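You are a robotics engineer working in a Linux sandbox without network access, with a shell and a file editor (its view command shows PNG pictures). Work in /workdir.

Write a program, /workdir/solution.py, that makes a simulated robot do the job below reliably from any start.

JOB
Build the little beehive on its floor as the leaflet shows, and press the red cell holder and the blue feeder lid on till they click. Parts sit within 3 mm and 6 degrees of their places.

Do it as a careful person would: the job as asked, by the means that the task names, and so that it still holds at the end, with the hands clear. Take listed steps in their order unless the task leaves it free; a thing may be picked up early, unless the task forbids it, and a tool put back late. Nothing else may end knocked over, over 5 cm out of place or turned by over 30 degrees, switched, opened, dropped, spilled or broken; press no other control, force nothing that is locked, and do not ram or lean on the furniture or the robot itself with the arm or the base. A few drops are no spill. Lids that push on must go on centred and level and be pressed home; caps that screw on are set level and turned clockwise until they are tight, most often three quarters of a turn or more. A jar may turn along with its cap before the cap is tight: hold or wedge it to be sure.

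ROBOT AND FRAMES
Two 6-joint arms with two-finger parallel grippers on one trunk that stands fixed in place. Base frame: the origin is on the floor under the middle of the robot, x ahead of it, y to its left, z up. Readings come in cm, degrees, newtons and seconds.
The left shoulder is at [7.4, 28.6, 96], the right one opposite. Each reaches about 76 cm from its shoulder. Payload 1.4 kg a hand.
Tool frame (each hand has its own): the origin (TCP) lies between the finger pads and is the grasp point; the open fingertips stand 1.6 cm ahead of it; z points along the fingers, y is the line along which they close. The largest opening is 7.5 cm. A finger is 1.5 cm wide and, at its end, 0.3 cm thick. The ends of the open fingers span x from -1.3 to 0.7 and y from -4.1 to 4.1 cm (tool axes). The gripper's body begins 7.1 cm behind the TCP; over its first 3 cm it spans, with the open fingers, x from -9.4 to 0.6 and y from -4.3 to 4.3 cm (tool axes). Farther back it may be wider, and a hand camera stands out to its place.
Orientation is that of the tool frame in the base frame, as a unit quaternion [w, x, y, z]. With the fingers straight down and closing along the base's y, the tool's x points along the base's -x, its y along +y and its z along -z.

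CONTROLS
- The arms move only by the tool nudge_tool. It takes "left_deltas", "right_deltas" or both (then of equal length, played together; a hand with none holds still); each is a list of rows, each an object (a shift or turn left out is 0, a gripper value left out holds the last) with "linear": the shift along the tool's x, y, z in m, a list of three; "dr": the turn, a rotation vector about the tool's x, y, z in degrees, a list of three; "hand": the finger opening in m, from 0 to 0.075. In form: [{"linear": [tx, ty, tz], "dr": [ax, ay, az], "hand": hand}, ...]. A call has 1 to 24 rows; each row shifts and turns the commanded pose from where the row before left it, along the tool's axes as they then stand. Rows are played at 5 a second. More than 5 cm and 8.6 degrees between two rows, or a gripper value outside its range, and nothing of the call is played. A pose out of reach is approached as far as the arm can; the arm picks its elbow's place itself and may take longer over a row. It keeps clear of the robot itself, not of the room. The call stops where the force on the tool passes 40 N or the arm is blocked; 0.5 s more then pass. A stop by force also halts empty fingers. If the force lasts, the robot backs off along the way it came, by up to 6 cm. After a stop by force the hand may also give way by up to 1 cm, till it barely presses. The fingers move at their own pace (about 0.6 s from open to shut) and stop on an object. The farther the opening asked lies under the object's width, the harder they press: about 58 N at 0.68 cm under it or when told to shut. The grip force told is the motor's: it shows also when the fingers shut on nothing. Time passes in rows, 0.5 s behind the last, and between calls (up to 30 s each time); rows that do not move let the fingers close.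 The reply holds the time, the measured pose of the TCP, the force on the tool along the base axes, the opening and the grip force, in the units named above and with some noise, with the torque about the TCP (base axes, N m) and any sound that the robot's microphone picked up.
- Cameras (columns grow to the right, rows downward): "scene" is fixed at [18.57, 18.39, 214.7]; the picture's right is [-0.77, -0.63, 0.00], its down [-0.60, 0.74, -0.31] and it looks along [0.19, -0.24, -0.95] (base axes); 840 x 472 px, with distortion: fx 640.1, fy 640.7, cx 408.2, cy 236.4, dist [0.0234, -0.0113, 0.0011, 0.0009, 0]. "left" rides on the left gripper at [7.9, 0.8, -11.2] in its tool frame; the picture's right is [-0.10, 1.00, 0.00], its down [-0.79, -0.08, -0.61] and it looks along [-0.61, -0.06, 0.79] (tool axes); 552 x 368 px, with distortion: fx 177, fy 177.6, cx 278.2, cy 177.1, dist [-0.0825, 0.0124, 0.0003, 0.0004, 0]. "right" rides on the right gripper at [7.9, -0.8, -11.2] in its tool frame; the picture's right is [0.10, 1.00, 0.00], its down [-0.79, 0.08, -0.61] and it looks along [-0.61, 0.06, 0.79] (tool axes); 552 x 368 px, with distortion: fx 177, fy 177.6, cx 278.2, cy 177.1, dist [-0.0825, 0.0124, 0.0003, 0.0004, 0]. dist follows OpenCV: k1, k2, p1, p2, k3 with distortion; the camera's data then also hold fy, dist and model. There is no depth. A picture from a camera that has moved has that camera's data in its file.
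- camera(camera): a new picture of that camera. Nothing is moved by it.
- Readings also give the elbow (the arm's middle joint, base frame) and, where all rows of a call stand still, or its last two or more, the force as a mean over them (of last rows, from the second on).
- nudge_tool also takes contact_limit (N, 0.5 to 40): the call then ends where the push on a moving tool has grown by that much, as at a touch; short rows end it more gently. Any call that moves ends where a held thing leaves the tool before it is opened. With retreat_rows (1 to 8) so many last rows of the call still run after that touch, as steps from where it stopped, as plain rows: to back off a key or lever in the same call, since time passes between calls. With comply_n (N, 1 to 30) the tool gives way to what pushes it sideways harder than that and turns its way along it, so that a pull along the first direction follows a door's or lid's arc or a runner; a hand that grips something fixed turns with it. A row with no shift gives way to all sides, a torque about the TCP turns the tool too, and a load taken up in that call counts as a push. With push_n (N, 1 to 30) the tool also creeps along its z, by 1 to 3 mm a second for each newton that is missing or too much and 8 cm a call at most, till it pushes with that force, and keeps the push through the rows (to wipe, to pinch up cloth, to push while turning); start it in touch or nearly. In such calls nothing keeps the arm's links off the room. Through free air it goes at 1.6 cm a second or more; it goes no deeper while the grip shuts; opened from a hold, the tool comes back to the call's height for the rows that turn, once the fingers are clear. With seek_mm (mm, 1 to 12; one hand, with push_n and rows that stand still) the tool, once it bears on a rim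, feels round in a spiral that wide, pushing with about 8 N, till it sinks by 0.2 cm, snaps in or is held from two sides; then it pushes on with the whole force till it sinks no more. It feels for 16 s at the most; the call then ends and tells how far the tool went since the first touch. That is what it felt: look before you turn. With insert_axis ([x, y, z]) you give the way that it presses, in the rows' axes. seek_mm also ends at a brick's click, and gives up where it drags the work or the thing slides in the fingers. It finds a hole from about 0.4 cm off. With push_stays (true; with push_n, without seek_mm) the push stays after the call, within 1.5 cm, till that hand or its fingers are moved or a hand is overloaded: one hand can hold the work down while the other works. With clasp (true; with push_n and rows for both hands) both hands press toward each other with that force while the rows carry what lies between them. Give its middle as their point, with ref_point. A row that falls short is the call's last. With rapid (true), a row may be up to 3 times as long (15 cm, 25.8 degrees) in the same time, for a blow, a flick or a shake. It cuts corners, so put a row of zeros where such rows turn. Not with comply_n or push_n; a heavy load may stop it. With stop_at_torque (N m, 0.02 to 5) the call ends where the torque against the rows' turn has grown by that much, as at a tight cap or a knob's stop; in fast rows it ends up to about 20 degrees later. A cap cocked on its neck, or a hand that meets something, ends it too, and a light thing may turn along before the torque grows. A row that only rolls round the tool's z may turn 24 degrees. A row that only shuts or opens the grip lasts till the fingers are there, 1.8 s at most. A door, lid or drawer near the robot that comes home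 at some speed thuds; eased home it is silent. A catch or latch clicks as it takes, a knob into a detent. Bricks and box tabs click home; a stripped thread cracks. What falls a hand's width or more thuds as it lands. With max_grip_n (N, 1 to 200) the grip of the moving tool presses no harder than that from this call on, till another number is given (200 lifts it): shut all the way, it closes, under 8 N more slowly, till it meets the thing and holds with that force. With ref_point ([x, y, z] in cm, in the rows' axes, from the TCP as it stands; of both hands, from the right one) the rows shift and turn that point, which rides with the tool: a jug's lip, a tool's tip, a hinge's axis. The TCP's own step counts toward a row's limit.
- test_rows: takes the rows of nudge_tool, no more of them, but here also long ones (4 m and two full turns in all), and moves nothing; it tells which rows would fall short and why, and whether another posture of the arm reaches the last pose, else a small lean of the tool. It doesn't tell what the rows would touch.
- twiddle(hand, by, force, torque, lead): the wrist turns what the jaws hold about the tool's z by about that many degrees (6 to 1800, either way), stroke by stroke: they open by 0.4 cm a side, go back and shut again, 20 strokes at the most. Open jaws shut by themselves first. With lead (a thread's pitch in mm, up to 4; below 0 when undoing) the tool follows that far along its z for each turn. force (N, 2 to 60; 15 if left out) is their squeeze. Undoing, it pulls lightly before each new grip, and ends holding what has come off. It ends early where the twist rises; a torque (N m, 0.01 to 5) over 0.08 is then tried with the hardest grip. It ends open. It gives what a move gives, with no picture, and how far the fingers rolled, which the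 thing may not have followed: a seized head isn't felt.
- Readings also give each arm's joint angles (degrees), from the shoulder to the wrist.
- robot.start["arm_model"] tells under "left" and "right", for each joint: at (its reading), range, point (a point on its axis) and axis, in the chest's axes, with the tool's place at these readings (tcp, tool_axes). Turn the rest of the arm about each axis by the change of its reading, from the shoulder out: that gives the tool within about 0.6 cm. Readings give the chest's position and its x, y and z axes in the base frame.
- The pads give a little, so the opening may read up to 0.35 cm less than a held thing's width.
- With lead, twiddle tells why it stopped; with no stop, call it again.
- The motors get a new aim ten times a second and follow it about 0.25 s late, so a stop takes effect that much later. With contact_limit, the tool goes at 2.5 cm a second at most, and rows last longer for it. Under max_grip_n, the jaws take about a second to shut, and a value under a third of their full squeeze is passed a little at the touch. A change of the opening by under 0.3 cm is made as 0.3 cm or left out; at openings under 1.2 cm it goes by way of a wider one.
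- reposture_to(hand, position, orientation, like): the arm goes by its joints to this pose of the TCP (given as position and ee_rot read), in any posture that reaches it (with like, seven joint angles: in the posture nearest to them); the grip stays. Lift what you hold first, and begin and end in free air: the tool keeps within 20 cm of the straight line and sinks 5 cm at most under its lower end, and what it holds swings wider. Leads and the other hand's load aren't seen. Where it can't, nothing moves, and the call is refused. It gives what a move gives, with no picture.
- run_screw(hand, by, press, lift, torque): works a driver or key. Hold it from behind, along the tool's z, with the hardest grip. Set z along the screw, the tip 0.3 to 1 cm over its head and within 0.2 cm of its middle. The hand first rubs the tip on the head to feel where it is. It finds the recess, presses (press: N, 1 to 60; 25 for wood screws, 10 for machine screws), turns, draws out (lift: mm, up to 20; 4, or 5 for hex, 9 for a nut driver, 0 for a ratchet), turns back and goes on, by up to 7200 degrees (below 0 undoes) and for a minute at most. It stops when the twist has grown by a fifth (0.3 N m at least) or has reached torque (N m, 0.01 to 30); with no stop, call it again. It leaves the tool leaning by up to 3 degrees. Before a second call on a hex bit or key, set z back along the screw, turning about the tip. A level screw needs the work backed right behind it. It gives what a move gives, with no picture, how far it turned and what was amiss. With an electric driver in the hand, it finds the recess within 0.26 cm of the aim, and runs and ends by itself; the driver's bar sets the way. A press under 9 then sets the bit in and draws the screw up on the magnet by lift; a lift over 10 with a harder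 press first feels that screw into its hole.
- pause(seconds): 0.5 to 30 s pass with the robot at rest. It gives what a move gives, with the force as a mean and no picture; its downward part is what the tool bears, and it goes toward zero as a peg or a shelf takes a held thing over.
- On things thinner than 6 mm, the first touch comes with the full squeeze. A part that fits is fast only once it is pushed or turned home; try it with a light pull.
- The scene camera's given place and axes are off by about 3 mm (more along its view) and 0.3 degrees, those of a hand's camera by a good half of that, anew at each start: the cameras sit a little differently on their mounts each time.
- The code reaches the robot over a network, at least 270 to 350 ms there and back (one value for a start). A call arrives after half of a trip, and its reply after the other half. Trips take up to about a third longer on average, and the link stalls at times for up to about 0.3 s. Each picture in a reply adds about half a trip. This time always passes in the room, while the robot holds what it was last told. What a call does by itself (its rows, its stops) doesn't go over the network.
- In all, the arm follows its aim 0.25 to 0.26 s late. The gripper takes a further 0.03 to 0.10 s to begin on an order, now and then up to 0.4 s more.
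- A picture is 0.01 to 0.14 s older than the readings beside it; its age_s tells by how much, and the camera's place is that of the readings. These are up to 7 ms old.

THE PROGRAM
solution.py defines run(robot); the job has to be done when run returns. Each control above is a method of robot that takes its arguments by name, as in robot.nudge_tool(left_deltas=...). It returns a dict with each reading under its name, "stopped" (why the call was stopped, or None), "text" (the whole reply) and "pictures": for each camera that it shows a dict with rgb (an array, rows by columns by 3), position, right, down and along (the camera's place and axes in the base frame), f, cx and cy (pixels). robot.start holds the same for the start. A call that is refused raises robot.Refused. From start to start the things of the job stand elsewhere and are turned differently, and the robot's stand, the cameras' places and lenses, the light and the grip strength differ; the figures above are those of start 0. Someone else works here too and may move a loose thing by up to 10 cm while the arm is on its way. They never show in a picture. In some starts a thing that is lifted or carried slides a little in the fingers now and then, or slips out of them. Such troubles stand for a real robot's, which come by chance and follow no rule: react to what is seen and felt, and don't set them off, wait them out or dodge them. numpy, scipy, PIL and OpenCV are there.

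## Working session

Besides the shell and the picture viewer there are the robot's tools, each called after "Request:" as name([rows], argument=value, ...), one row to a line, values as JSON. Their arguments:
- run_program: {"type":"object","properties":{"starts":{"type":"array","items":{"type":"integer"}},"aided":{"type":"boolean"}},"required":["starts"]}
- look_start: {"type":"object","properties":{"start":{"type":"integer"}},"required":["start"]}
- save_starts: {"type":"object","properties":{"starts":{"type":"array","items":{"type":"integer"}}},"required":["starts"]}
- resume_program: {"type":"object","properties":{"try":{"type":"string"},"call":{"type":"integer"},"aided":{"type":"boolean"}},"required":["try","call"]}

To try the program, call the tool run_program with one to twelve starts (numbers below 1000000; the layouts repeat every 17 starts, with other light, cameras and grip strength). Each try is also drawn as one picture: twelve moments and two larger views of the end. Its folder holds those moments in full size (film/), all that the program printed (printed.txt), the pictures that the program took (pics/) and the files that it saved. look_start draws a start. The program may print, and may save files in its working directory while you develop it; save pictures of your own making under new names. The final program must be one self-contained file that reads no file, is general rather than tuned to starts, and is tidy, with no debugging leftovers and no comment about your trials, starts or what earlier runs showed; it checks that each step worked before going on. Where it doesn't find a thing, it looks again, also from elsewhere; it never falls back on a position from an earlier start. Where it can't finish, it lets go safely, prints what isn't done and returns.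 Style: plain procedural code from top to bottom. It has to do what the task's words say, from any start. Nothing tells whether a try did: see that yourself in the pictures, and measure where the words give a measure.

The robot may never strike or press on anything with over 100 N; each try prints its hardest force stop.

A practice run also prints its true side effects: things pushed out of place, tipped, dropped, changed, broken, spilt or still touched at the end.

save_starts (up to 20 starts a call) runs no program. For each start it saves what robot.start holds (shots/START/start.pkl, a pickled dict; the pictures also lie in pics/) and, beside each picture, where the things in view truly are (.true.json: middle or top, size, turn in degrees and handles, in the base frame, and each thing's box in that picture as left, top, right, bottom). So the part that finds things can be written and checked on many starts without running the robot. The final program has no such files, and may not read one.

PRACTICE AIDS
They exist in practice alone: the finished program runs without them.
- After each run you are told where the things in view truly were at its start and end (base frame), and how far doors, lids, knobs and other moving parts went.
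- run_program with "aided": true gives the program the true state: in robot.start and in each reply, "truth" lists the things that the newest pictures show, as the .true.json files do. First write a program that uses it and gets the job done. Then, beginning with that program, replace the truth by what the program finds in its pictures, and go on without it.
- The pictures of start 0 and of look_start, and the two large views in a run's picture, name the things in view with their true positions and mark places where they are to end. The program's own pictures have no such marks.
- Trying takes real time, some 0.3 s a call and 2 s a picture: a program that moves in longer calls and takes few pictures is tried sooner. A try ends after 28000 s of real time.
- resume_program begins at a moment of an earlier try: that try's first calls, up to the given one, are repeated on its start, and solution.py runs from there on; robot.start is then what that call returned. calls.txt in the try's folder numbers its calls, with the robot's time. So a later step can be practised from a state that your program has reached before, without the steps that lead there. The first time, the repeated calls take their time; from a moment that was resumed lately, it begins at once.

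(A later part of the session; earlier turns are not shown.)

```bash
cd /workdir && cat src/g_find.py src/h_plan.py
```

```text
# ------------------------------------------------------------------------------------------------------ finding things
# A tint is (log red/green, log blue/green, log brightness), less that of the table. A colour runs from shade to light.

COLOURS = {"table": ((0.0, 0.0, -0.7), (0.0, 0.0, 0.2)), "grey": ((0.14, -0.16, -0.5), (0.11, -0.09, 0.5)),
           "pine": ((0.36, -0.56, 0.1), (0.17, -0.26, 0.38)), "brown": ((0.52, -0.95, -1.2), (0.33, -0.42, -0.1)),
           "dark": ((0.55, -0.6, -1.8), (0.36, -0.25, -0.4)), "yellow": ((0.33, -1.3, -0.8), (0.19, -0.6, 0.25)),
           "sage": ((0.03, -0.43, -1.0), (0.04, -0.3, 0.25)), "green": ((-0.66, -0.7, -1.1), (-0.3, -0.42, 0.0)),
           "red": ((1.05, -0.2, -0.7), (0.55, -0.08, 0.05)), "blue": ((-0.38, 0.26, -0.6), (-0.13, 0.11, 0.15))}
PAINT = {"floor": ["brown"], "grille": ["grey"], "block": ["yellow"], "box": ["sage"], "dummy": ["dark"],
         "crown": ["pine"], "holder": ["red"], "dish": ["grey"], "cup": ["green"], "lid": ["blue"], "roof": ["grey"],
         "leaflet": ["grey"], "sheet": ["grey", "pine"], "stand": ["pine", "brown", "dark", "yellow"],
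         **dict.fromkeys(FRAMES, ["pine", "yellow", "brown"])}
TABLE_TINT = {}
CELLS = corners(np.arange(10, 100), np.arange(-70, 70), (TABLE,))   # the table's plane, centimetre by centimetre
GROUND = {"bare": np.zeros(len(CELLS), bool), "seen": np.zeros(len(CELLS), bool)}


def tint_of(colours):
    logs = np.log(np.maximum(colours, 0) + 10)
    return np.stack([logs[..., 0] - logs[..., 1], logs[..., 2] - logs[..., 1], logs.mean(axis=-1)], axis=-1)


def values_at(image, pixels):
    rows, columns = image.shape[:2]
    return image[np.clip(np.rint(pixels[..., 1]).astype(int), 0, rows - 1),
                 np.clip(np.rint(pixels[..., 0]).astype(int), 0, columns - 1)]


def learn_table_tint(view):
    """Takes the commonest bluish tint in the middle of the work area as the table's."""
    points = corners(np.arange(35, 70), np.arange(-40, 40), (TABLE,))
    pixels, inside = project(view, points)
    tints = tint_of(values_at(view["soft"], pixels[inside & ~robot_hides(view["camera"], points)]))
    blueness = tints[:, 1] - tints[:, 0]
    tint = np.median(tints[blueness >= np.percentile(blueness, 75)], axis=0)
    TABLE_TINT[view["camera"]] = np.median(tints[np.argsort(length((tints - tint)[:, :2]))[:len(tints) // 3]], axis=0)


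def shares_of(view, colours):
    """For colours in a view: the share of each of COLOURS."""
    tints = (tint_of(colours) - TABLE_TINT[view["camera"]]).astype(np.float32)
    likely = []
    for ends in np.array(list(COLOURS.values()), np.float32):
        width = 0.035 + 0.1 * length(ends.mean(axis=0)[:2])
        scale = np.array([width, width, 0.3], np.float32)
        away, run = (tints - ends[0]) / scale, (ends[1] - ends[0]) / scale
        away -= np.clip(away @ run / (run @ run), 0, 1)[..., None] * run
        likely.append((1 + np.sum(away * away, axis=-1) / 6) ** -4.5 / width ** 1.5)
    return np.stack(likely, axis=-1) / (sum(likely) + 0.15)[..., None]


def colour_shares(view):
    if "shares" not in view:
        view["shares"] = shares_of(view, view["soft"])
    return view["shares"]


def map_ground(view):
    """Notes which cells the view shows, and where it shows the bare table."""
    pixels, inside = project(view, CELLS)
    seen = inside & ~robot_hides(view["camera"], CELLS) & ~things_hide(view["camera"], CELLS, things())
    GROUND["seen"] |= seen
    GROUND["bare"] |= seen & (values_at(colour_shares(view), pixels)[:, 0] > 0.6)
    solid = cv2.morphologyEx(GROUND["bare"].reshape(90, -1).astype(np.uint8), cv2.MORPH_OPEN, np.ones((3, 3)))
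    patches = cv2.connectedComponents(cv2.dilate(solid, np.ones((9, 9))))[1][solid > 0]
    GROUND["outline"] = ConvexHull(CELLS[solid.ravel() > 0][patches == np.bincount(patches).argmax(), :2]).equations


def off_table(points):
    """How far the points lie outside the part of the table that has been seen; below zero inside."""
    return np.max(points[..., :2] @ GROUND["outline"][:, :2].T + GROUND["outline"][:, 2], axis=-1)


def points_inside(shape):
    points = RANDOM.uniform(shape["low"], shape["high"], (3000, 3))
    return points[depth_outside(shape, points) < -0.05][:120]


SOLIDS = {name: points_inside(shape) for name, shape in SHAPES.items()}


def paint_of(name):
    return np.isin(list(COLOURS), PAINT[name]).astype(np.float32)


def family(name):
    return [other for other in things() if name in lineage(other)]


def top_samples(name):
    """Points on top of a thing and of what it carries, with their paints, and pairs of low and high points just beside
    it. They are given in the base's axes, from the point on the table under its origin."""
    members = family(name)
    extent = np.vstack([carried(where(member), SHAPES[member]["points"]) for member in members])[:, :2]
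    across, along = (np.arange(low - 1.5, high + 1.5, 0.25) for low, high in zip(extent.min(axis=0), extent.max(axis=0)))
    grid = corners(across, along, (TABLE,))
    sky = where(name)[:3, 3] + 5000 * UP
    hits = np.array([first_hit(SHAPES[member], into(where(member), sky), into(where(member), grid)) for member in members])
    height = np.maximum((sky[2] - TABLE) * (1 - hits.min(axis=0)), 0).astype(np.float32).reshape(len(across), -1)
    near, far = (cv2.dilate(height, cv2.getStructuringElement(cv2.MORPH_ELLIPSE, (size, size))) for size in (5, 7))
    core = RANDOM.permutation(np.flatnonzero(cv2.erode(height, np.ones((3, 3))) > 0))[:60]
    ring = RANDOM.permutation(np.flatnonzero(~binary_fill_holes(near) & (far > 0)))[:40]
    grid -= (*where(name)[:2, 3], TABLE)
    heights = height.ravel()[core] * (RANDOM.uniform(0.2, 1, len(core)) if name == "box" else 1)
    return (grid[core] + np.outer(heights, UP), np.array([paint_of(members[i]) for i in hits.argmin(axis=0)[core]]),
            np.array([grid[ring], grid[ring] + np.outer(far.ravel()[ring], UP)]))


def open_pixels(view, names):
    """A map of where the picture shows neither the robot nor these things."""
    fx, fy, cx, cy, *distortion = view["lens"]
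    rows, columns = view["image"].shape[:2]
    pixels = corners(np.arange(1.5, rows, 4), np.arange(1.5, columns, 4), (0,))[:, None, 1::-1].copy()
    rays = cv2.undistortPoints(pixels, np.array([[fx, 0, cx], [0, fy, cy], [0, 0, 1]]), np.array(distortion, float))
    eye = where(view["camera"])
    rays = np.c_[rays[:, 0], np.ones(len(rays))] @ eye[:3, :3].T
    points = eye[:3, 3] + rays * np.minimum((eye[2, 3] - TABLE) / np.maximum(-rays[:, 2], 1e-6), 400)[:, None]
    hidden = robot_hides(view["camera"], points) | things_hide(view["camera"], points, names)
    return ~cv2.resize(hidden.reshape(len(np.arange(1.5, rows, 4)), -1).astype(np.uint8), (columns, rows)).astype(bool)


def colour_match(view, shown, samples, places):
    """For each place (x, y, turn): how well the colours on and beside the thing fit, and what share of it shows."""
    core, paints, ring = samples
    points, count = np.vstack([core, *ring]), len(core)
    flat = (points[:, :2] @ (1, 1j)) * np.exp(1j * np.radians(places[:, 2:])) + places[:, :2] @ [[1], [1j]]
    pixels, inside = project(view, np.dstack([flat.real, flat.imag, 0 * flat.real + points[:, 2] + TABLE]))
    seen, shares = inside & values_at(shown, pixels), values_at(colour_shares(view), pixels)
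    on = np.sum(np.sum(shares[:, :count] * paints, axis=-1) * seen[:, :count], axis=1) / (seen[:, :count].sum(axis=1) + 1)
    beside = 0.7 * shares[:, count:] @ paints.mean(axis=0) + 0.3 * (1 - shares[:, count:, 0])
    beside = np.where(seen[:, count:], beside, 0.15).reshape(len(places), 2, -1)
    return on - beside.min(axis=1).mean(axis=1), seen[:, :count].mean(axis=1)


def joint_match(views, shown, samples, places):
    """The colour match over several views; what shows only a little counts for less."""
    match, share = np.transpose([colour_match(*pair, samples, places) for pair in zip(views, shown)], (1, 0, 2))
    return np.sum(match * share, axis=0) / np.maximum(share.sum(axis=0), 0.7)


def candidates(views, shown, name, samples):
    """The places (x, y, turn) on the table that the colours speak for, for a thing that lies as it does now."""
    size = length(SHAPES[name]["high"] - SHAPES[name]["low"])
    spacing = min(0.5 + size / 12, 2.5)
    span = 1 if is_round(name) else 180 if is_upright(name) and name not in ("floor", "crown", "stand") else 360
    if name == "leaflet":
        places = corners(np.arange(50, 100, spacing), np.arange(-40, 25, spacing), (-100, -90, -80))
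    else:
        places = corners(np.arange(12, 95, spacing), np.arange(-62, 56, spacing), np.arange(0, span, 22.5))
        places = places[off_table(places) < 3 - size / 5]
    few = samples[0][:16], samples[1][:16], samples[2][:, :6]
    places = places[np.argsort(-joint_match(views, shown, few, places))[:800]]
    for noise in (0.5, 0.4, 0.3, 0.2, 0.1):
        places = places[np.argsort(-joint_match(views, shown, samples, places))[:100]]
        steps = RANDOM.normal(size=(7, len(places), 3)) * (spacing, spacing, 110 * spacing / size) * noise
        places = np.vstack([places, *(places + steps)])
    scores = joint_match(views, shown, samples, places)
    chosen = []
    for place in places[np.argsort(-scores)[:np.sum(scores > max(0.1, 0.6 * scores.max()))]]:
        if len(chosen) < 3 and all(length((place - other)[:2]) > 2 or abs(wrapped(place[2] - other[2], span)) > 12
                                   for other in chosen):
            chosen.append(place)
    return chosen + [place + 180 * UP for place in chosen[:1] if span == 360]


def is_upright(name):
    return tilt_of(where(name)) < 10


def is_round(name):
    return name in PARTS and PARTS[name]["round"] and is_upright(name)


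def table_spread(name, shift, turn):
    """The spread of a thing that rests on the table."""
    if not is_upright(name):
        return np.array([shift] * 3 + [turn / 2] * 3)
    return np.array([shift, shift, 1e-3, 1e-3, 1e-3, 1e-3 if is_round(name) else turn])


def overall(fit, names=None):
    """The share of these bodies' edge points that a fit has matched."""
    counts, shares = np.transpose([fit[name] for name in names or fit])
    return counts @ shares / (counts.sum() + 4)


def search(views, name, rest):
    """Looks all over the table for a thing that lies as in the pose rest. Returns a score and the best pose."""
    rest = shifted(*-rest[:2, 3]) @ rest
    put(name, rest)
    members, samples = family(name), top_samples(name)
    shown = [open_pixels(view, [other for other in things() if other not in members]) for view in views]
    best = 0.0, rest
    for x, y, turn in candidates(views, shown, name, samples):
        put(name, shifted(x, y) @ turned(z=turn) @ rest)
        for share in (1.0, 0.4):
            lock_on(views, members, name, table_spread(name, 0.6 * share, 5 * share))
        fit = refine(views, members, {name: table_spread(name, 0.5, 4)}, {name: where(name)})
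        place = np.array([[*where(name)[:2, 3], yaw_of(where(name) @ inverse(rest))]])
        score = joint_match(views, shown, samples, place)[0] * overall(fit)
        best = max(best, (score, where(name)), key=lambda pair: pair[0])
    return best


def aim_by_colour(view, hand):
    """Turns a hand about its camera till the known things and the bare table show in their colours."""
    loose = [name for name in things() if WORLD[name]["parent"] is None]
    samples = [top_samples(name) for name in loose]
    ground = CELLS[RANDOM.permutation(np.flatnonzero(GROUND["bare"] & (np.abs(CELLS[:, 1]) < 50)))[:400]]
    points = np.vstack([ground] + [core + (*where(name)[:2, 3], TABLE) for name, (core, _, _) in zip(loose, samples)])
    paints = np.vstack([np.tile(np.eye(len(COLOURS))[0], (len(ground), 1))] + [sample[1] for sample in samples])
    keep = ~things_hide(view["camera"], points + 0.1 * UP, things())
    eye, shown = where(view["camera"]), open_pixels(view, [])
    local, paints = into(eye, points[keep]), paints[keep]
    turns = np.zeros((1, 3))
    for noise, count in ((3.5, 1500), (1.0, 30), (0.4, 30)):
        turns = (turns[:, None] + RANDOM.normal(size=(len(turns), count, 3)) * noise).reshape(-1, 3)
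        pixels, inside = project(view, carried(eye, local @ Rotation.from_rotvec(turns, degrees=True).as_matrix()))
        match = np.sum(values_at(colour_shares(view), pixels) * paints, axis=-1)
        scores = np.where(inside & values_at(shown, pixels), match, 0.55).mean(axis=1)
        turns = turns[np.argsort(-scores)[:15]]
    put(hand, eye @ turned(*turns[0]) @ inverse(WORLD[view["camera"]]["pose"]))


# ----------------------------------------------------------------------------------------------------------- planning
# Choices are weighed by costs; BARRED or more means that it can't be done.

BARRED = 100.0
REST = {"left": np.array([15.0, -32, 110, 78, 0, 0]), "right": np.array([-15.0, -32, 110, 78, 0, 0])}
MOST_INWARD = 72.0      # the swing at which an arm meets the trunk
SHUNNED = {hand: [] for hand in HANDS}      # postures in which a step has failed, each with its cost
TRUNK = make_shape([(-20, 14, -50, 50, 0, 97), (-20, 12, -14, 14, 97, 160)], spacing=20)


def skin(hulls, spacing):
    """Points all over these convex pieces."""
    points = []
    for face in np.vstack([hull["faces"] for hull in hulls]):
        count = int(np.ceil(length(face - np.roll(face, 1, axis=0)).max() / spacing))
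        points += [(i, j, count - i - j) @ face / count for i in range(count + 1) for j in range(count + 1 - i)]
    points = np.array(points)
    spread = np.unique(np.round(points / spacing), axis=0, return_index=True)[1]
    return np.vstack([points[spread]] + [hull["corners"] for hull in hulls])


FINGER_SKIN = np.vstack([skin(FINGER_HULLS[:1], 0.5), skin(FINGER_HULLS[1:], 1.2)])
PALM_SKIN = skin(PALM_HULLS + CAMERA_HULLS, 2.0)
ROUGH_SKINS = skin(FINGER_HULLS, 4.0), skin(PALM_HULLS + CAMERA_HULLS, 4.0)
HAND_CORNERS = np.vstack([PALM_HULLS[0]["corners"], CAMERA_HULLS[0]["corners"]])
LINK_SKINS = {index: skin([LINK_HULLS[index]], 7.0) for index in (2, 3)}
HAND_MARGINS = np.r_[np.tile(0.07 * (1.6 - FINGER_SKIN[:, 2]), 2), np.full(len(PALM_SKIN), 1.0)]


def hand_points(opening, finger=FINGER_SKIN, palm=PALM_SKIN):
    finger = finger + (0, opening / 2, 0)
    return np.vstack([finger, finger * (1, -1, 1), palm])


def outside_bounds(shape, points):
    return length(np.maximum(np.maximum(shape["low"] - points, points - shape["high"]), 0))


def hand_room(tool, opening, names):
    """The least room, up to 1 cm, that the hand has beyond its margins."""
    points = carried(tool, hand_points(opening))
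    room = min(1.0, np.min(points[:, 2] - HAND_MARGINS) - TABLE + 0.1)
    for name in names:
        local = into(where(name), points)
        near = outside_bounds(SHAPES[name], local) < HAND_MARGINS + room
        if near.any():
            room = min(room, np.min(depth_outside(SHAPES[name], local[near]) - HAND_MARGINS[near]))
    return room
< truncated lines 275-306 >
...rasps"]) + part["costs"]


def holder_of(name):
    return WORLD[name]["parent"] if WORLD[name]["parent"] in HANDS else None


def tool_for(name, frame):
    """The pose of the tool that brings the part it holds to this pose."""
    return frame @ inverse(WORLD[name]["pose"])


def rough_cost(name, starts, goals):
    """The cost of taking a part from start to goal poses in one grasp, whatever stands in the way."""
    return np.min([(0.6 * grasp_strain(hand, name, starts).min(axis=-2) + grasp_strain(hand, name, goals).min(axis=-2))
                   .min(axis=-1) for hand in HANDS], axis=0)


def others_than(name):
    return [other for other in things() if name not in lineage(other)]


def askew(grasps, skew, lean):
    """The grasps, turned about the part's upright and leant aside, with the fingertips kept in their place."""
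    out = turned(z=skew) @ grasps @ turned(x=lean)
    out[..., 3] += (grasps - out) @ (0, 0, 1.6, 1)
    return out


def best_grasp(name, goal, slants=((0, 0),)):
    """The best plan to take a part to the goal with one of these pairs of skew and lean; None if there is none."""
    part = PARTS[name]
    grasps = np.concatenate([askew(part["turns"][:, None] @ part["grasps"], *slant) for slant in slants], axis=1)
    slant_of, widths = np.repeat(np.abs(slants), len(part["widths"]), axis=0), np.tile(part["widths"], len(slants))
    own_costs = np.tile(part["costs"], len(slants)) + slant_of @ (1 / 6, 1 / 4)
    tools = where(name) @ grasps, goal @ grasps
    costs = [np.array([lifting_strain(hand, name, end) + own_costs for hand in HANDS]) for end in tools]
    openings = {}
    while True:
        totals = 0.6 * costs[0].min(axis=1) + costs[1].min(axis=1)
        side, index = np.unravel_index(totals.argmin(), totals.shape)
        if totals[side, index] >= BARRED / 2:
            return None
        keys = [(end, costs[end][side, :, index].argmin(), index) for end in (0, 1)]
        width, slant = widths[index], slant_of[index].sum()
        if all(key in openings for key in keys):
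            return {"cost": totals[side, index], "hand": HANDS[side], "opening": openings[keys[0]], "width": width,
                    "grasp": grasps[keys[0][1], index], "slant": slant}
        end, way, _ = key = next(key for key in keys if key not in openings)
        tool = tools[end][way, index]
        if end == 0:
            wide = min(width + 2.4 + slant / 15, 7.5)
            cost, openings[key] = min((crowding(tool, opening, things()) + wide - opening, opening)
                                      for opening in np.maximum(wide - np.array([0, 0.8, 1.4]), width + 0.7))
        else:
            cost, openings[key] = crowding(tool, width + 0.7, others_than(name)), None
        costs[end][:, way, index] += cost


def best_placing(name, goal):
    """The cost and the tool's pose to put a held part at the goal, in the turn that suits the arm best."""
    hand, tools = holder_of(name), tool_for(name, goal @ PARTS[name]["turns"])
    costs = lifting_strain(hand, name, tools)
    costs += [crowding(tool, ARMS[hand]["width"] + 0.7, others_than(name)) for tool in tools]
    return costs.min(), tools[costs.argmin()]


def plan_grasp(name, goal):
    """The hand, grasp and opening to take a part to the goal; askew only if no hand can take it squarely at all."""
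    if name not in loose_things() or best_grasp(name, where(name)):
        return best_grasp(name, goal)
    skews = range(-45, 46, 15) if is_upright(name) and not PARTS[name]["round"] else [0]
    return best_grasp(name, goal, list(itertools.product(skews, (0, -7, 7, -14, 14))))


def moving_cost(name, goal):
    """The cost of bringing a part to the goal in one grasp, from the hand or from where it lies."""
    if holder_of(name):
        return best_placing(name, goal)[0]
    plan = plan_grasp(name, goal)
    return plan["cost"] if plan else BARRED


def fetching_cost(name, spot, site):
    """The cost of taking a part from this spot to its seat, with the hive at that site built up to it."""
    now = dict(WORLD)
    put("floor", site)
    for earlier in ORDER[len(BUILT):ORDER.index(name)]:
        put(earlier, seat_of(earlier), PARTS[earlier]["carrier"])
    put(name, spot)
    plan = best_grasp(name, seat_of(name))
    WORLD.update(now)
    return plan["cost"] if plan else BARRED


def footprint(name, margin):
    low, high = SHAPES[name]["low"] - margin, SHAPES[name]["high"] + margin
    return corners(*(np.linspace(low[i], high[i], int((high[i] - low[i]) / 1.5) + 2) for i in (0, 1)), (0.5,))


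def table_poses(xs, ys, turns):
    return np.array([shifted(x, y, TABLE) @ turned(z=turn) for x, y, turn in corners(xs, ys, turns)])


def spread_over(frames, points):
    return np.einsum("nij,mj->nmi", frames[:, :3, :3], points) + frames[:, None, :3, 3]


def gaps_to(name, frame, points):
    """How near each set of points comes to a thing at that pose."""
    return outside_bounds(SHAPES[name], into(frame, points)).min(axis=-1)


def table_cost(points, room):
    """The cost of each set of points for lying off the table, or with less than this room from anything unknown."""
    known = GROUND["bare"].copy()
    for name in things():
        known |= outside_bounds(SHAPES[name], into(where(name), CELLS)) < 2.5 + SHAPES[name]["high"][2] / 3
    known = cv2.morphologyEx(known.reshape(90, -1).astype(np.uint8), cv2.MORPH_CLOSE, np.ones((2, 2)))
    clear = cv2.morphologyEx(known | (off_table(CELLS) > -1.5).reshape(90, -1), cv2.MORPH_CLOSE, np.ones((3, 3)))
    cells = (points[..., :2] - CELLS[0, :2])[..., ::-1]
    gaps = values_at(cv2.distanceTransform(clear, cv2.DIST_L2, 5), cells).min(axis=-1)
    free = (values_at(known, cells) & (off_table(points) < -0.5)).all(axis=-1)
    return BARRED * ~free + 15 * np.maximum(1 - gaps / room, 0) ** 2


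def site_points(sites):
    """The table that the hive needs at these poses of its floor."""
    return spread_over(sites, np.vstack([footprint("floor", 0.3), footprint("roof", 0.3)]))


def choose_site():
    """Where the hive is best built, and the small parts that lie in the way there."""
    sites = np.vstack([where("floor")[None], table_poses(np.arange(32, 60, 2), np.arange(-18, 15, 2), range(0, 360, 15))])
    points, costs, in_way = site_points(sites), np.r_[0, np.full(len(sites) - 1, 4.0)], {}
    for name in others_than("floor"):
        gaps = gaps_to(name, where(name), points)
        if name in SMALL:
            in_way[name] = gaps < 1.5
            costs += np.where(in_way[name], 2.5, 0.3 * np.maximum(4 - gaps, 0))
        elif WORLD[name]["parent"] is None:
            costs += np.where(gaps < 1, BARRED, 0.6 * np.maximum(4 - gaps, 0))
    costs[1:] += table_cost(points[1:], 8)
    order = np.r_[0, 1 + np.flatnonzero(costs[1:] < BARRED)]
    costs[order[1:]] += rough_cost("floor", sites[0], sites[order[1:]])
    for name in ("grille", "block", "box", FRAMES[0], FRAMES[2], "dummy", "crown", "lid", "roof"):
        seats = sites[order] @ seat_in_hive(name)
        at_seat = np.min([grasp_strain(hand, name, seats).min(axis=(1, 2)) for hand in HANDS], axis=0)
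        direct = rough_cost(name, where(name), seats) if name in things() else at_seat
        costs[order] += np.minimum(direct, at_seat + 9) * (1.7 if name in IN_STAND else 1)
    best = order[costs[order].argmin()]
    return sites[best], [name for name in in_way if in_way[name][best]]


def choose_spot(name, site):
    """A free pose on the table, off the hive's site, that a part can be put at and taken on from."""
    part, hand = PARTS[name], holder_of(name)
    spots = table_poses(np.arange(22, 62, 2.5), np.arange(-45, 46, 2.5), np.arange(0, 360 / len(part["turns"]), 30))
    points = spread_over(spots, footprint(name, 0.3))
    gaps = np.min([gaps_to(other, where(other), points) for other in others_than(name)]
                  + [gaps_to(other, site, points) - 1 for other in ("floor", "roof")], axis=0)
    costs = table_cost(points, 16) + np.where(gaps > 1.5, 0.5 * np.maximum(7 - gaps, 0), BARRED)
    spots, costs = spots[costs < BARRED], costs[costs < BARRED]
    if hand:
        rough = lifting_strain(hand, name, tool_for(name, spots[:, None] @ part["turns"])).min(axis=1)
    else:
        rough = np.minimum(rough_cost(name, where(name), spots), BARRED / 2 + length((spots - where(name))[:, :2, 3]) / 3)
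    rough += np.minimum(rough_cost(name, spots, site @ seat_in_hive(name)), BARRED / 3)
    best = BARRED / 2, None
    for count, index in enumerate(np.argsort(costs + rough)[:60]):
        if count < 12 or best[1] is None:
            cost = costs[index] + moving_cost(name, spots[index])
            if cost < best[0]:
                best = min(best, (cost + fetching_cost(name, spots[index], site), spots[index]), key=lambda pair: pair[0])
    if best[1] is None:
        raise Trouble(f"there is no room for the {name}")
    return best[1]


def other_hand(hand):
    return HANDS[hand == "left"]


def held_by(hand):
    return [name for name in things() if hand in lineage(name)]


def hand_and_load(hand):
    """Points on a hand and on what it holds, in the tool's axes."""
    tool = inverse(where(hand))
    load = [carried(tool @ where(name), SHAPES[name]["points"][::1 + len(SHAPES[name]["points"]) // 90])
            for name in held_by(hand)]
    return np.vstack([hand_points(ARMS[hand]["opening"] if load else 7.5, *ROUGH_SKINS)] + load)


def is_clear(hand):
    """Whether a hand and its load are well away from the table and the things on it."""
    points = carried(where(hand), hand_and_load(hand))
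    gaps = [gaps_to(name, where(name), points) for name in things() if hand not in lineage(name)]
    return min(gaps + [points[:, 2].min() - TABLE]) > 2


def way_room(hand, postures, other_hulls):
    """For each posture: how near it comes to things, the trunk and the other arm, and how high it is above the table."""
    points = spread_over(np.array([true_tool(hand, joints) for joints in postures]), hand_and_load(hand))
    frames = np.array([joint_frames(hand, joints) for joints in postures])
    whole = np.hstack([points] + [spread_over(frames[:, index], part) for index, part in LINK_SKINS.items()])
    gaps = [gaps_to(name, where(name), whole) for name in things() if hand not in lineage(name)]
    gaps.append(depth_outside(TRUNK, whole.reshape(-1, 3)).reshape(len(postures), -1).min(axis=1))
    for hull, frame in other_hulls:
        gaps.append((into(frame, whole) @ hull["planes"][:, :3].T + hull["planes"][:, 3]).max(axis=2).min(axis=1) - 1.5)
    return np.min(gaps, axis=0), points[..., 2].min(axis=1) - TABLE


def way_cost(gaps, heights):
    return np.maximum(3.5 - gaps, 0) ** 2 + 20 * (np.minimum(gaps, heights) < 0.5) + np.maximum(11 - heights, 0) / 5


def postures_along(hand, corners_of_way, shift, turn):
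    """Postures along straight joint moves, no more than about a shift and a turn of the tool apart."""
    postures = []
    for first, second in zip(corners_of_way, corners_of_way[1:]):
        tools = [tool_at(hand, joints) for joints in np.linspace(first, second, 7)]
        steps = np.array([step_between(*pair) for pair in zip(tools, tools[1:])])
        count = 6 * max(length(steps[:, :3]).max() / shift, length(steps[:, 3:]).max() / turn)
        postures += list(np.linspace(first, second, max(1, int(np.ceil(count))) + 1)[1:])
    return postures


def plan_way(hand, goal):
    """The cost and the corners, in joint angles, of the clearest way from the arm's posture to the goal."""
    start, hulls = ARMS[hand]["joints"], robot_hulls(other_hand(hand))
    best = np.inf, None
    for first, second, drawn_in in sorted(itertools.product((0, 12, 28), (0, 12, 28), (0, 0.45)), key=sum):
        vias = [np.clip(end + rise * np.array([0, -1, 0, 1, 0, 0]), JOINT_LOW + 3, JOINT_HIGH - 3)
                for end, rise in ((start, first), (goal, second))]
        vias[1:1] = [(1 - drawn_in) * (vias[0] + vias[1]) / 2 + drawn_in * REST[hand]] if drawn_in else []
        effort = (first + second + 60 * drawn_in) / 20
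        if effort < best[0]:
            way = [start, *vias, goal]
            cost = effort + way_cost(*way_room(hand, postures_along(hand, way, 3, 12) + [goal], hulls)).sum()
            best = min(best, (cost, way), key=lambda pair: pair[0])
    return best


def assume(hand, joints):
    ARMS[hand]["joints"] = joints
    put(hand, true_tool(hand, joints))


def is_in_way(other, goal):
    """Whether the way of one arm to a posture would be clearer with the other arm parked."""
    hand, now = other_hand(other), ARMS[other]["joints"]
    cost = plan_way(hand, goal)[0]
    if cost < 1 or np.abs(now - REST[other]).max() < 5:
        return False
    assume(other, REST[other])
    cost -= plan_way(hand, goal)[0]
    assume(other, now)
    return cost > 1


def plan_watch(worker, name, drop):
    """The posture from which the other hand's camera best sees a part in the worker's hand come down by drop."""
    hand, now = other_hand(worker), {side: ARMS[side]["joints"] for side in HANDS}
    hulls, eye = robot_hulls(worker), where(hand + " camera")
    assume(worker, joints_to_read(worker, shifted(z=-drop) @ where(worker)))
    hulls += robot_hulls(worker)
    low, high = np.maximum(SHAPES[name]["low"], (-99, -99, PARTS[name]["rims"][-1]["key"][2])), SHAPES[name]["high"]
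    points = carried(where(name), corners(*np.linspace(low, np.minimum(high, (99, 99, low[2] + 2.5)), 4).T))
    target, best_range = points.mean(axis=0), 19 + 0.35 * length(high - low)
    options = corners(np.arange(-180, 180, 15), (25, 40, 55, 70), (-80, -40, 0, 40, 80))
    sights = np.tile([tool_pose(target, *option) for option in options], (4, 1, 1))
    ranges = np.repeat(best_range + np.array([0, 4, 9, 16]), len(options))
    tools = sights @ turned(y=6) @ shifted(*-WORLD[hand + " camera"]["pose"][:3, 3])
    tools[:, :3, 3] -= ranges[:, None] * sights[:, :3, 2]
    tools, ranges = np.vstack([tools, where(hand)[None]]), np.r_[ranges, length(target - eye[:3, 3])]
    lines = np.vstack([sights[:, :3, 2], unit(target - eye[:3, 3])])
    alike = lines @ unit(target - where(worker + " camera")[:3, 3])
    costs = strain(hand, tools) / 2 + np.abs(ranges - best_range) / 4 + 4 * alike ** 2 + 6 * (lines[:, 2] + 0.65) ** 2
    costs[-1] += -0.8 if lines[-1] @ eye[:3, 2] > 0.7 else BARRED
    best = BARRED / 2, REST[hand]
    for index in np.argsort(costs)[:300]:
        if costs[index] < best[0]:
            joints = joints_to_read(hand, tools[index])
            gaps, heights = way_room(hand, [joints], hulls)
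            if min(gaps[0], heights[0] - 2) > 3:
                assume(hand, joints)
                hidden = robot_hides(hand + " camera", points) | things_hide(hand + " camera", points, loose_things())
                cost = costs[index] + 8 * hidden.mean() + 3 * way_cost(gaps - 1, heights)[0]
                best = min(best, (cost, joints), key=lambda pair: pair[0])
    for side in HANDS:
        assume(side, now[side])
    return best[1]
```

```bash
cd /workdir && cat src/i_move.py src/j_look.py
```

```text
# ------------------------------------------------------------------------------------------------------------- moving
# A joint's command has to lead its reading by a steady sag and, while it turns, by the slack of its friction. Both are
# learnt on the way. A joint that breaks loose goes some least way, so a smaller change needs a run-up.

SAG = np.array([0.0, -0.27, 0.0, -0.2, 0.0, 0.05])
SLACK = np.array([0.4, 1.35, 0.82, 0.64, 0.72, 0.6])
LEAST_CHANGE = np.array([0.25, 0.5, 0.45, 0.35, 0.35, 0.35])
RUN_UP = np.array([0.7, 1.1, 1.1, 1.0, 1.0, 1.0])
RUN_UP_WAY = np.array([1, 1, 1, -1, 1, 1])
RUN_UP_ERROR = np.array([0.12, 0.23, 0.35, 0.22, 0.15, 0.18])
STIFFNESS = np.array([80.0, 80.0, 80.0, 10.0, 10.0, 10.0])      # N m per radian
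JOINT_SETS = np.array(list(itertools.product((0, 1), repeat=6)))
SHOULDER = np.eye(6)[1]
TCP = np.zeros(3)
HEARD = []


def take_readings(reply):
    HEARD.extend(sound for sound in ("click", "snap") if sound in reply["text"])
    for hand in HANDS:
        ARMS[hand]["opening"] = reply[hand + "_opening"]
        assume(hand, read_joints(reply, hand))


def has_clicked():
    """Whether the part that is next has been heard to click home."""
    return bool(HEARD) and any(PARTS[name]["clicks"] for name in ORDER[len(BUILT):][:1])


def wake_arms(robot):
    """Takes the first readings, and sets the cameras where they are said to be."""
    pictures = robot.start["pictures"]
    take_readings(robot.start)
    put("scene camera", camera_pose(pictures["scene"]))
    for hand in HANDS:
        ARMS[hand].update(command=ARMS[hand]["joints"], sag=SAG, slack=SLACK, seen_at=None, width=0.0,
                          doubt=np.array([np.diag([0.2, slack / 4]) ** 2 for slack in SLACK]))
        put(hand + " camera", where(hand) @ inverse(read_tool(robot.start, hand)) @ camera_pose(pictures[hand]), hand)


def doubt_sag(hand, degrees):
    ARMS[hand]["doubt"][:, 0, 0] += degrees ** 2


def point_rates(hand, point, joints=None):
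    """The jacobian for a point in the tool's axes."""
    joints = ARMS[hand]["joints"] if joints is None else joints
    rates = jacobian(hand, joints)
    rates[:3] += np.cross(np.radians(rates[3:].T), true_tool(hand, joints)[:3, :3] @ point).T
    return rates


def lead_for(hand, joints, point, force):
    """How far the joints' commands have to lead for a point of the tool to bear upward with a force."""
    return np.degrees(np.degrees(point_rates(hand, point, joints)[2]) / 100 * force / STIFFNESS)


def sag_at(hand, joints):
    """The lead that holds the arm in a posture, with what it carries."""
    return ARMS[hand]["sag"] + sum(
        lead_for(hand, joints, into(where(hand), carried(where(name), SOLIDS[name].mean(axis=0))), PARTS[name]["weight"])
        for name in held_by(hand))


def learnt_lead(hand):
    return {key: ARMS[hand][key].copy() for key in ("sag", "slack", "doubt")}


def learn_lead(hand, way, shortfall):
    """A Kalman step for each joint's sag and slack, from how far it fell short of its aim when turning that way."""
    arm, rates = ARMS[hand], np.c_[np.abs(way), way]
    spread = np.einsum("jab,jb->ja", arm["doubt"], rates)
    gain = spread / (np.sum(spread * rates, axis=1) + RUN_UP_ERROR ** 2)[:, None]
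    arm["sag"] = np.clip(arm["sag"] + gain[:, 0] * np.clip(shortfall, -0.8, 0.8), -3, 3)
    arm["slack"] = np.clip(arm["slack"] + gain[:, 1] * np.clip(shortfall, -0.4, 0.4), SLACK / 3, SLACK * 2.5)
    arm["doubt"] += np.diag([0.05, 0.015]) ** 2 - gain[:, :, None] * spread[:, None]


def rows_through(hand, commands):
    tools = [tool_at(hand, joints) for joints in [ARMS[hand]["command"], *commands]]
    return [row_between(*pair) for pair in zip(tools, tools[1:])]


def stay_put(robot, hand, reply):
    """Makes the place where the arm has got to its command again."""
    command = ARMS[hand]["joints"]
    try:
        take_readings(robot.reposture_to(hand=hand, position=reply[hand + "_position"],
                                         orientation=reply[hand + "_ee_rot"], like=reply[hand + "_joint angles"]))
    except robot.Refused:
        return
    ARMS[hand].update(command=command, sag=SAG)
    doubt_sag(hand, 0.3)


def play(robot, hand, commands, opening=None):
    """Plays joint commands as rows, and makes sure that the arm got through and still has what it held."""
    arm = ARMS[hand]
    commands = np.clip(commands, JOINT_LOW + (0, 0, 6, 0, 0, 0), JOINT_HIGH)
    commands = postures_along(hand, [arm["command"], *commands], 4.6, 8.0)
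    rows = rows_through(hand, commands)
    if opening is not None:
        rows[0]["hand"] = min(opening, 7.5) / 100
    for first in range(0, len(rows), 24):
        reply = robot.nudge_tool(**{hand + "_deltas": rows[first:first + 24]})
        take_readings(reply)
        arm["command"] = arm["joints"] if reply["stopped"] else commands[first:first + 24][-1]
        hindered = reply["stopped"] or "out of reach" in reply["text"]
        if "out of reach" in reply["text"] and "other arm" not in reply["text"]:
            SHUNNED[hand].append((arm["command"], 20))
        if hindered:
            stay_put(robot, hand, reply)
        if held_by(hand) and arm["opening"] < arm["width"] / 3:
            name = held_by(hand)[0]
            forget(name)
            raise Trouble(f"the {name} slipped out of the fingers")
        if hindered:
            raise Trouble(f"the {hand} arm was hindered")
    return reply


def set_grip(robot, hand, opening):
    play(robot, hand, [ARMS[hand]["command"]] * 3, opening)
    doubt_sag(hand, 0.3)


def travel(robot, hand, goal, opening=None):
    """Takes the arm briskly to a posture, clear of everything."""
    arm, goal = ARMS[hand], np.clip(goal, JOINT_LOW + (2, 2, 10, 2, 2, 2), JOINT_HIGH - 2)
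    if np.abs(goal - arm["joints"]).max() < 3 and (opening is None or abs(opening - arm["opening"]) < 0.3):
        return
    way = plan_way(hand, goal)[1]
    last = next((corner for corner in way[::-1] if np.abs(goal - corner).max() > 1), way[0])
    rest = goal + sag_at(hand, goal)
    end = rest + arm["slack"] * np.clip((goal - last) / 3, -0.6, 0.6)
    fine = postures_along(hand, [arm["command"], *way[1:-1], end], 0.75, 1.45)
    steps = {0, 2, *range(5, len(fine), 3 if held_by(hand) else 5), *(len(fine) - back for back in (1, 2, 4))}
    commands = [posture for step, posture in enumerate(fine) if step in steps] + [end, rest]
    trial = robot.test_rows(**{hand + "_deltas": rows_through(hand, commands[::-1 - len(commands) // 24][::-1])})
    if "would meet" in trial["text"]:
        SHUNNED[hand].append((goal, 20))
        raise Trouble(f"the {hand} arm can't get there")
    reply = play(robot, hand, commands, opening)
    doubt_sag(hand, 0.2)
    if np.abs(goal - arm["joints"]).max() > 3.5:
        stay_put(robot, hand, reply)


def park(robot, hand):
    travel(robot, hand, REST[hand])


def go_to(robot, hand, tool, opening=None):
    """Takes the tool briskly to a pose; the other arm makes way first where it has to."""
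    goal = joints_to_read(hand, tool)
    if is_in_way(other_hand(hand), goal):
        park(robot, other_hand(hand))
    travel(robot, hand, goal, opening)


def creep(robot, hand, change, free=True, run_up=False):
    """Turns the joints slowly by change and leaves them slack. In free air it learns their sag and slack."""
    arm, way = ARMS[hand], np.sign(change)
    if run_up:
        way = np.where(np.abs(change) < RUN_UP, np.abs(way) * RUN_UP_WAY, way)
    aim = arm["joints"] + change
    rest = aim + sag_at(hand, aim)
    end = rest + way * arm["slack"]
    if run_up:
        ramp = [end - share * way * (RUN_UP + 2 * arm["slack"]) for share in (1, 1, 0.75, 0.5, 0.25, 0)]
    else:
        count = max(2, len(postures_along(hand, [arm["joints"], aim], 0.6, 1.8)))
        ramp = list(np.linspace(end - change - 0.1 * way * arm["slack"], end, count + 1))
    play(robot, hand, ramp + [end, end, rest])
    if free:
        learn_lead(hand, way, aim - arm["joints"])


def best_change(hand, rates, wanted, run_up=False):
    """The change that does most of what the wanted one does, by these weighed rates. Each joint that turns adds its
    own error, and one that would turn by under its least change without a run-up is unsure."""
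    joints, miss, used = ARMS[hand]["joints"], rates @ wanted, rates.T * JOINT_SETS[:, :, None]
    changes = np.linalg.solve(used @ used.transpose(0, 2, 1) + 0.01 * np.eye(6), (used @ miss)[..., None])[..., 0]
    changes = (np.clip(joints + changes, JOINT_LOW + SLACK + 0.5, JOINT_HIGH - SLACK - 0.5) - joints) * JOINT_SETS
    errors = np.where(run_up | (np.abs(changes) > LEAST_CHANGE), RUN_UP_ERROR * 0.5, LEAST_CHANGE)
    costs = length(np.hstack([changes @ rates.T - miss, errors * JOINT_SETS * length(rates.T)]))
    return changes[run_up + np.argmin(costs[int(run_up):])]


def steer(robot, hand, goal, point=TCP, twist=0.4, free=True):
    """One slow step toward a tool pose, judged at a point in the tool's axes. twist: the turn that hardly matters."""
    rates = point_rates(hand, point) / np.array([0.06, 0.06, 0.1, 0.7, 0.7, twist])[:, None]
    change = best_change(hand, rates, joints_to_read(hand, goal) - ARMS[hand]["joints"])
    if change.any():
        creep(robot, hand, change, free)


def glide(robot, hand, goal, point=TCP, twist=0.4, within=0.25):
    """Moves the hand slowly, and straight up or down, to a tool pose."""
    def miss():
        return carried(goal, point) - carried(where(hand), point)

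    lead = learnt_lead(hand)
    for _ in range(int(abs(miss()[2]) / 3.2) + 4):
        rise = miss()[2]
        steer(robot, hand, shifted(z=rise / np.ceil(abs(rise) / 3.5 + 1e-6) - rise) @ goal, point, twist)
        if length(miss()) < within:
            return
    ARMS[hand].update(lead)
    if length(miss()) > within + 0.4:
        raise Trouble(f"the {hand} hand is blocked")


def is_in_reach(hand, tool):
    joints = joints_to_read(hand, tool)
    return np.all((joints > JOINT_LOW + (0, 0, 14, 0, 0, 0)) & (joints < JOINT_HIGH))


def lift(robot, hand, height, gently=True):
    """Raises the hand straight up, as far as the arm reaches."""
    start = where(hand)
    rises = [1.0] * gently + list(np.linspace(gently, height, int(np.ceil((height - gently) / 3.5)) + 1)[1:])
    for rise in rises:
        if rise <= 1 or is_in_reach(hand, shifted(z=rise) @ start):
            steer(robot, hand, shifted(z=rise) @ start, free=rise > 1)


def sink(robot, hand, goal, point=TCP, twist=0.4):
    """Lowers the hand along the upright line through the goal till it bears on something or is well under the goal."""
    step = 0.7
    while step < 1.5 and where(hand)[2, 3] > goal[2, 3] - 0.4 and not has_clicked():
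        height = where(hand)[2, 3]
        steer(robot, hand, shifted(z=height - step - goal[2, 3]) @ goal, point, twist, free=False)
        if height - where(hand)[2, 3] < 0.35:
            step += 0.5 if where(hand)[2, 3] > goal[2, 3] + 0.2 else 1


def bear_down(robot, hand, force):
    """Sets the arm to press straight down with about this force, in newtons, from where it stands."""
    arm = ARMS[hand]
    end = arm["joints"] + sag_at(hand, arm["joints"]) + lead_for(hand, arm["joints"], TCP, -force)
    return play(robot, hand, postures_along(hand, [arm["command"], end], 0.8, 2) + [end])


# ------------------------------------------------------------------------------------------------------------ looking

ERROR_SPREAD = np.array([0.5, 0.7, 0.7, 1.5, 1.5, 1.5, 0.3, 0.3, 0.3])
HAND_SPREAD = np.array([0.5, 0.5, 0.5, 1.2, 1.2, 1.2])
SURVEY = [(15, -32, 110, 78, 0, 0), (-22, -10, 92, 80, 0, 0), (-25, 22, 55, 84, 0, 0), (10, 10, 70, 82, 0, 0)]
SURE = {"leaflet": 0.2, "roof": 0.42, "crown": 0.3, "floor": 0.22, "stand": 0.3, "box": 0.35,
        "grille": 0.45, "dish": 0.42, "lid": 0.45, "block": 0.4, "holder": 0.45, "cup": 0.45,
        **dict.fromkeys(IN_STAND, 0.4)}
PLAIN, DOUBTFUL = 0.62, 0.42        # of the evidence that a thing is where it is believed to be


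def take_views(robot, cameras):
    return [make_view(camera, robot.camera(camera=camera)["pictures"][camera]) for camera in cameras]


def learn_error(hand):
    """Makes the arm's error explain where the hand has been seen to be."""
    arm, seen = ARMS[hand], where(hand)
    for _ in range(2):
        tool = true_tool(hand, arm["joints"])
        miss = (step_between(tool, seen).reshape(2, 3) @ tool[:3, :3].T).ravel()
        rates = np.c_[jacobian(hand, arm["joints"] + arm["error"][:6]), np.eye(6)[:, :3]] * ERROR_SPREAD
        arm["error"] = arm["error"] + ERROR_SPREAD * np.linalg.lstsq(rates, miss, rcond=None)[0]
    arm["seen_at"] = arm["joints"]


def fit_views(views, spreads, boldness=1):
    """Fits the hands, the things on the table and, within these spreads, the things that are in doubt."""
    hands = sorted((hand for hand in HANDS if any(hand in view["camera"] for view in views)), key=held_by)
    names, doubts = others_than("leaflet"), {}
    spreads = {name: spread * boldness for name, spread in spreads.items()}
    for hand in hands:
        arm = ARMS[hand]
        moved = 99 if arm["seen_at"] is None else np.abs(arm["joints"] - arm["seen_at"]).max()
        doubts[hand] = HAND_SPREAD * min((0.2 + moved / 30) * boldness, 1)
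        for name in set(spreads) & set(held_by(hand)):
            lock_on([view for view in views if hand in view["camera"]], family(name), name, spreads[name])
        for share in (1, 0.3) if moved > 15 else (1,):
            lock_on(views, names, hand, doubts[hand] * share)
    for name in spreads:
        lock_on(views, family(name), name, spreads[name])
    free = {name: table_spread(name, 0.15, 0.7) for name in names if WORLD[name]["parent"] is None}
    free.update({view["camera"]: np.full(6, 0.2) for view in views if "scene" in view["camera"]}, **doubts)
    free.update(spreads)
    fit = refine(views, names, free, {name: WORLD[name]["pose"] for name in free})
    for hand in hands:
        learn_error(hand)
    return fit


def colour_seen(views, name):
    """How many of the points inside a thing the views should show, and in what share of them its colour shows."""
    points, matches = carried(where(name), SOLIDS[name]), []
    for view in views:
        pixels, inside = project(view, points)
        hiding = [other for other in things() if other != name]
        inside &= ~robot_hides(view["camera"], points) & ~things_hide(view["camera"], points, hiding)
        matches += list(shares_of(view, values_at(view["soft"], pixels[inside])) @ paint_of(name))
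    return len(matches), np.sum(matches) / max(1, len(matches))


def evidence(views, fit, name):
    """How well edges and colours bear out a thing's pose, from 0 to 1. What hardly shows isn't doubted."""
    counts, shares = np.transpose([fit[member] for member in family(name)])
    count, colour = colour_seen(views, name)
    by_colour = max(0.25, counts.sum() / 400 - 0.1) + (1.5 * count * colour + 6) / (count + 12)
    return min((counts @ shares + 10) / (counts.sum() + 14), by_colour)


def look(robot, cameras, spreads):
    """Takes pictures and fits them, with wider spreads where needed. Makes sure that the things in doubt are there."""
    views, before, fits = take_views(robot, cameras), (dict(WORLD), dict(ARMS)), []
    for boldness in (1, 2.5, 5):
        for state, start in zip((WORLD, ARMS), before):
            state.update({name: dict(entry) for name, entry in start.items()})
        fit = fit_views(views, spreads, boldness)
        scores = {name: evidence(views, fit, name) for name in spreads}
        fits.append((sum(scores.values()) - 0.02 * boldness, scores, dict(WORLD), dict(ARMS)))
        if min(scores.values()) > PLAIN:
            break
    _, scores, world, arms = max(fits, key=lambda entry: entry[0])
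    WORLD.update(world)
    for hand in HANDS:
        ARMS[hand] = before[1][hand]
        ARMS[hand].update(arms[hand])
    if min(scores.values()) < DOUBTFUL:
        raise Trouble(f"the {min(scores, key=scores.get)} isn't where it was expected")


def find_in_place(views, name):
    """Looks whether a part that has been lost is in a slot of the stand or on its seat. Returns whether it is."""
    places = [("stand", slot) for slot in IN_STAND.values()] * (name in IN_STAND)
    places += [(PARTS[name]["carrier"], PARTS[name]["seat"])] * (name == ORDER[len(BUILT)])
    last = where(name)
    for carrier, place in [(carrier, where(carrier) @ place) for carrier, place in places if carrier in things()]:
        taken = any(length(where(other)[:3, 3] - place[:3, 3]) < 1 for other in things() if other in IN_STAND)
        if length((place - last)[:2, 3]) < 8 and not taken:
            put(name, place, carrier)
            lock_on(views, [name], name, seat_spread(name, 1))
            fit = refine(views, [name], {name: seat_spread(name, 1)}, {name: WORLD[name]["pose"]})
            if fit[name][0] > 30 and evidence(views, fit, name) > 0.72:
                return True
            put(name, last, "nowhere")
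    return False


def find(views, name):
    """Searches the views for a thing on the table, and keeps it where it fits best if that is well enough."""
    if name in PARTS and find_in_place(views, name):
        return 1.0
    score, frame = search(views, name, shifted(z=TABLE))
    put(name, frame, None if score > SURE[name] else "nowhere")
    return score


def find_bearings(views):
    """From the first views: the table, the large things, and how the cameras sit on the hands and the hands point."""
    for view in views:
        learn_table_tint(view)
    map_ground(views[0])
    for name in SURE:
        put(name, np.eye(4), "nowhere")
    for name, members in COMES_WITH.items():
        for member, place in members.items():
            put(member, place, name)
    for name in missing_things():
        if name not in SMALL:
            find(views[:1], name)
    for hand, view in zip(HANDS, views[1:]):
        camera = view["camera"]
        refine([view], [hand], {camera: np.array([0.15, 0.15, 0.2, 0.17, 0.17, 0.17])}, {camera: WORLD[camera]["pose"]})
        aim_by_colour(view, hand)


def missing_things():
    return [name for name in SURE if WORLD[name]["parent"] == "nowhere"]


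def survey(robot, wanted, least=1):
    """Checks what is on the table and searches for what is missing, from at least so many postures and till the
    wanted things are found."""
    for count, posture in enumerate(SURVEY, 1):
        for hand in HANDS:
            mirror = [1 if hand == "left" else -1, 1, 1, 1, 1, 1]
            travel(robot, hand, np.array(posture, float) * mirror, None if held_by(hand) else 7.5)
        views = take_views(robot, ["scene", *HANDS])
        if not TABLE_TINT:
            find_bearings(views)
        fit = fit_views(views, {name: slip_spread(name, 2) for hand in HANDS for name in held_by(hand)})
        for name in [name for name in fit if WORLD[name]["parent"] is None and evidence(views, fit, name) < DOUBTFUL]:
            forget(name)
        for view in views:
            map_ground(view)
        for name in missing_things():
            find(views, name)
        if count >= least and set(wanted) <= set(things()):
            return


def slip_spread(name, scale):
    """The spread of a held part, in its own axes: it can shift and turn between the pads, and little across them."""
    across = np.abs(WORLD[name]["pose"][1, :3])
    spread = np.r_[0.25 - 0.19 * across, 0.8 + 1.7 * across] * scale
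    spread[5] *= 1e-3 if PARTS[name]["round"] else 1
    return spread


def seat_spread(name, scale):
    return np.array([0.15, 0.15, 0.15, 1.5, 1.5, 1e-3 if PARTS[name]["round"] else 1.5]) * scale


def carrier_spreads(name, scale):
    """The spreads of a thing that carries another, and of what it stands on the table with."""
    base = lineage(name)[-1]
    spreads = {base: table_spread(base, 0.3 * scale, 2 * scale)}
    if name != base:
        spreads[name] = seat_spread(name, 0.5) * (1, 1, 0.1, 0.1, 0.1, 0.3)
    return spreads


def rest_spreads(name, scale):
    """The spreads of a thing at rest, and of what carries it."""
    if WORLD[name]["parent"] is None:
        return {name: table_spread(name, 0.5 * scale, 4 * scale)}
    return {**carrier_spreads(WORLD[name]["parent"], scale), name: seat_spread(name, scale)}
```

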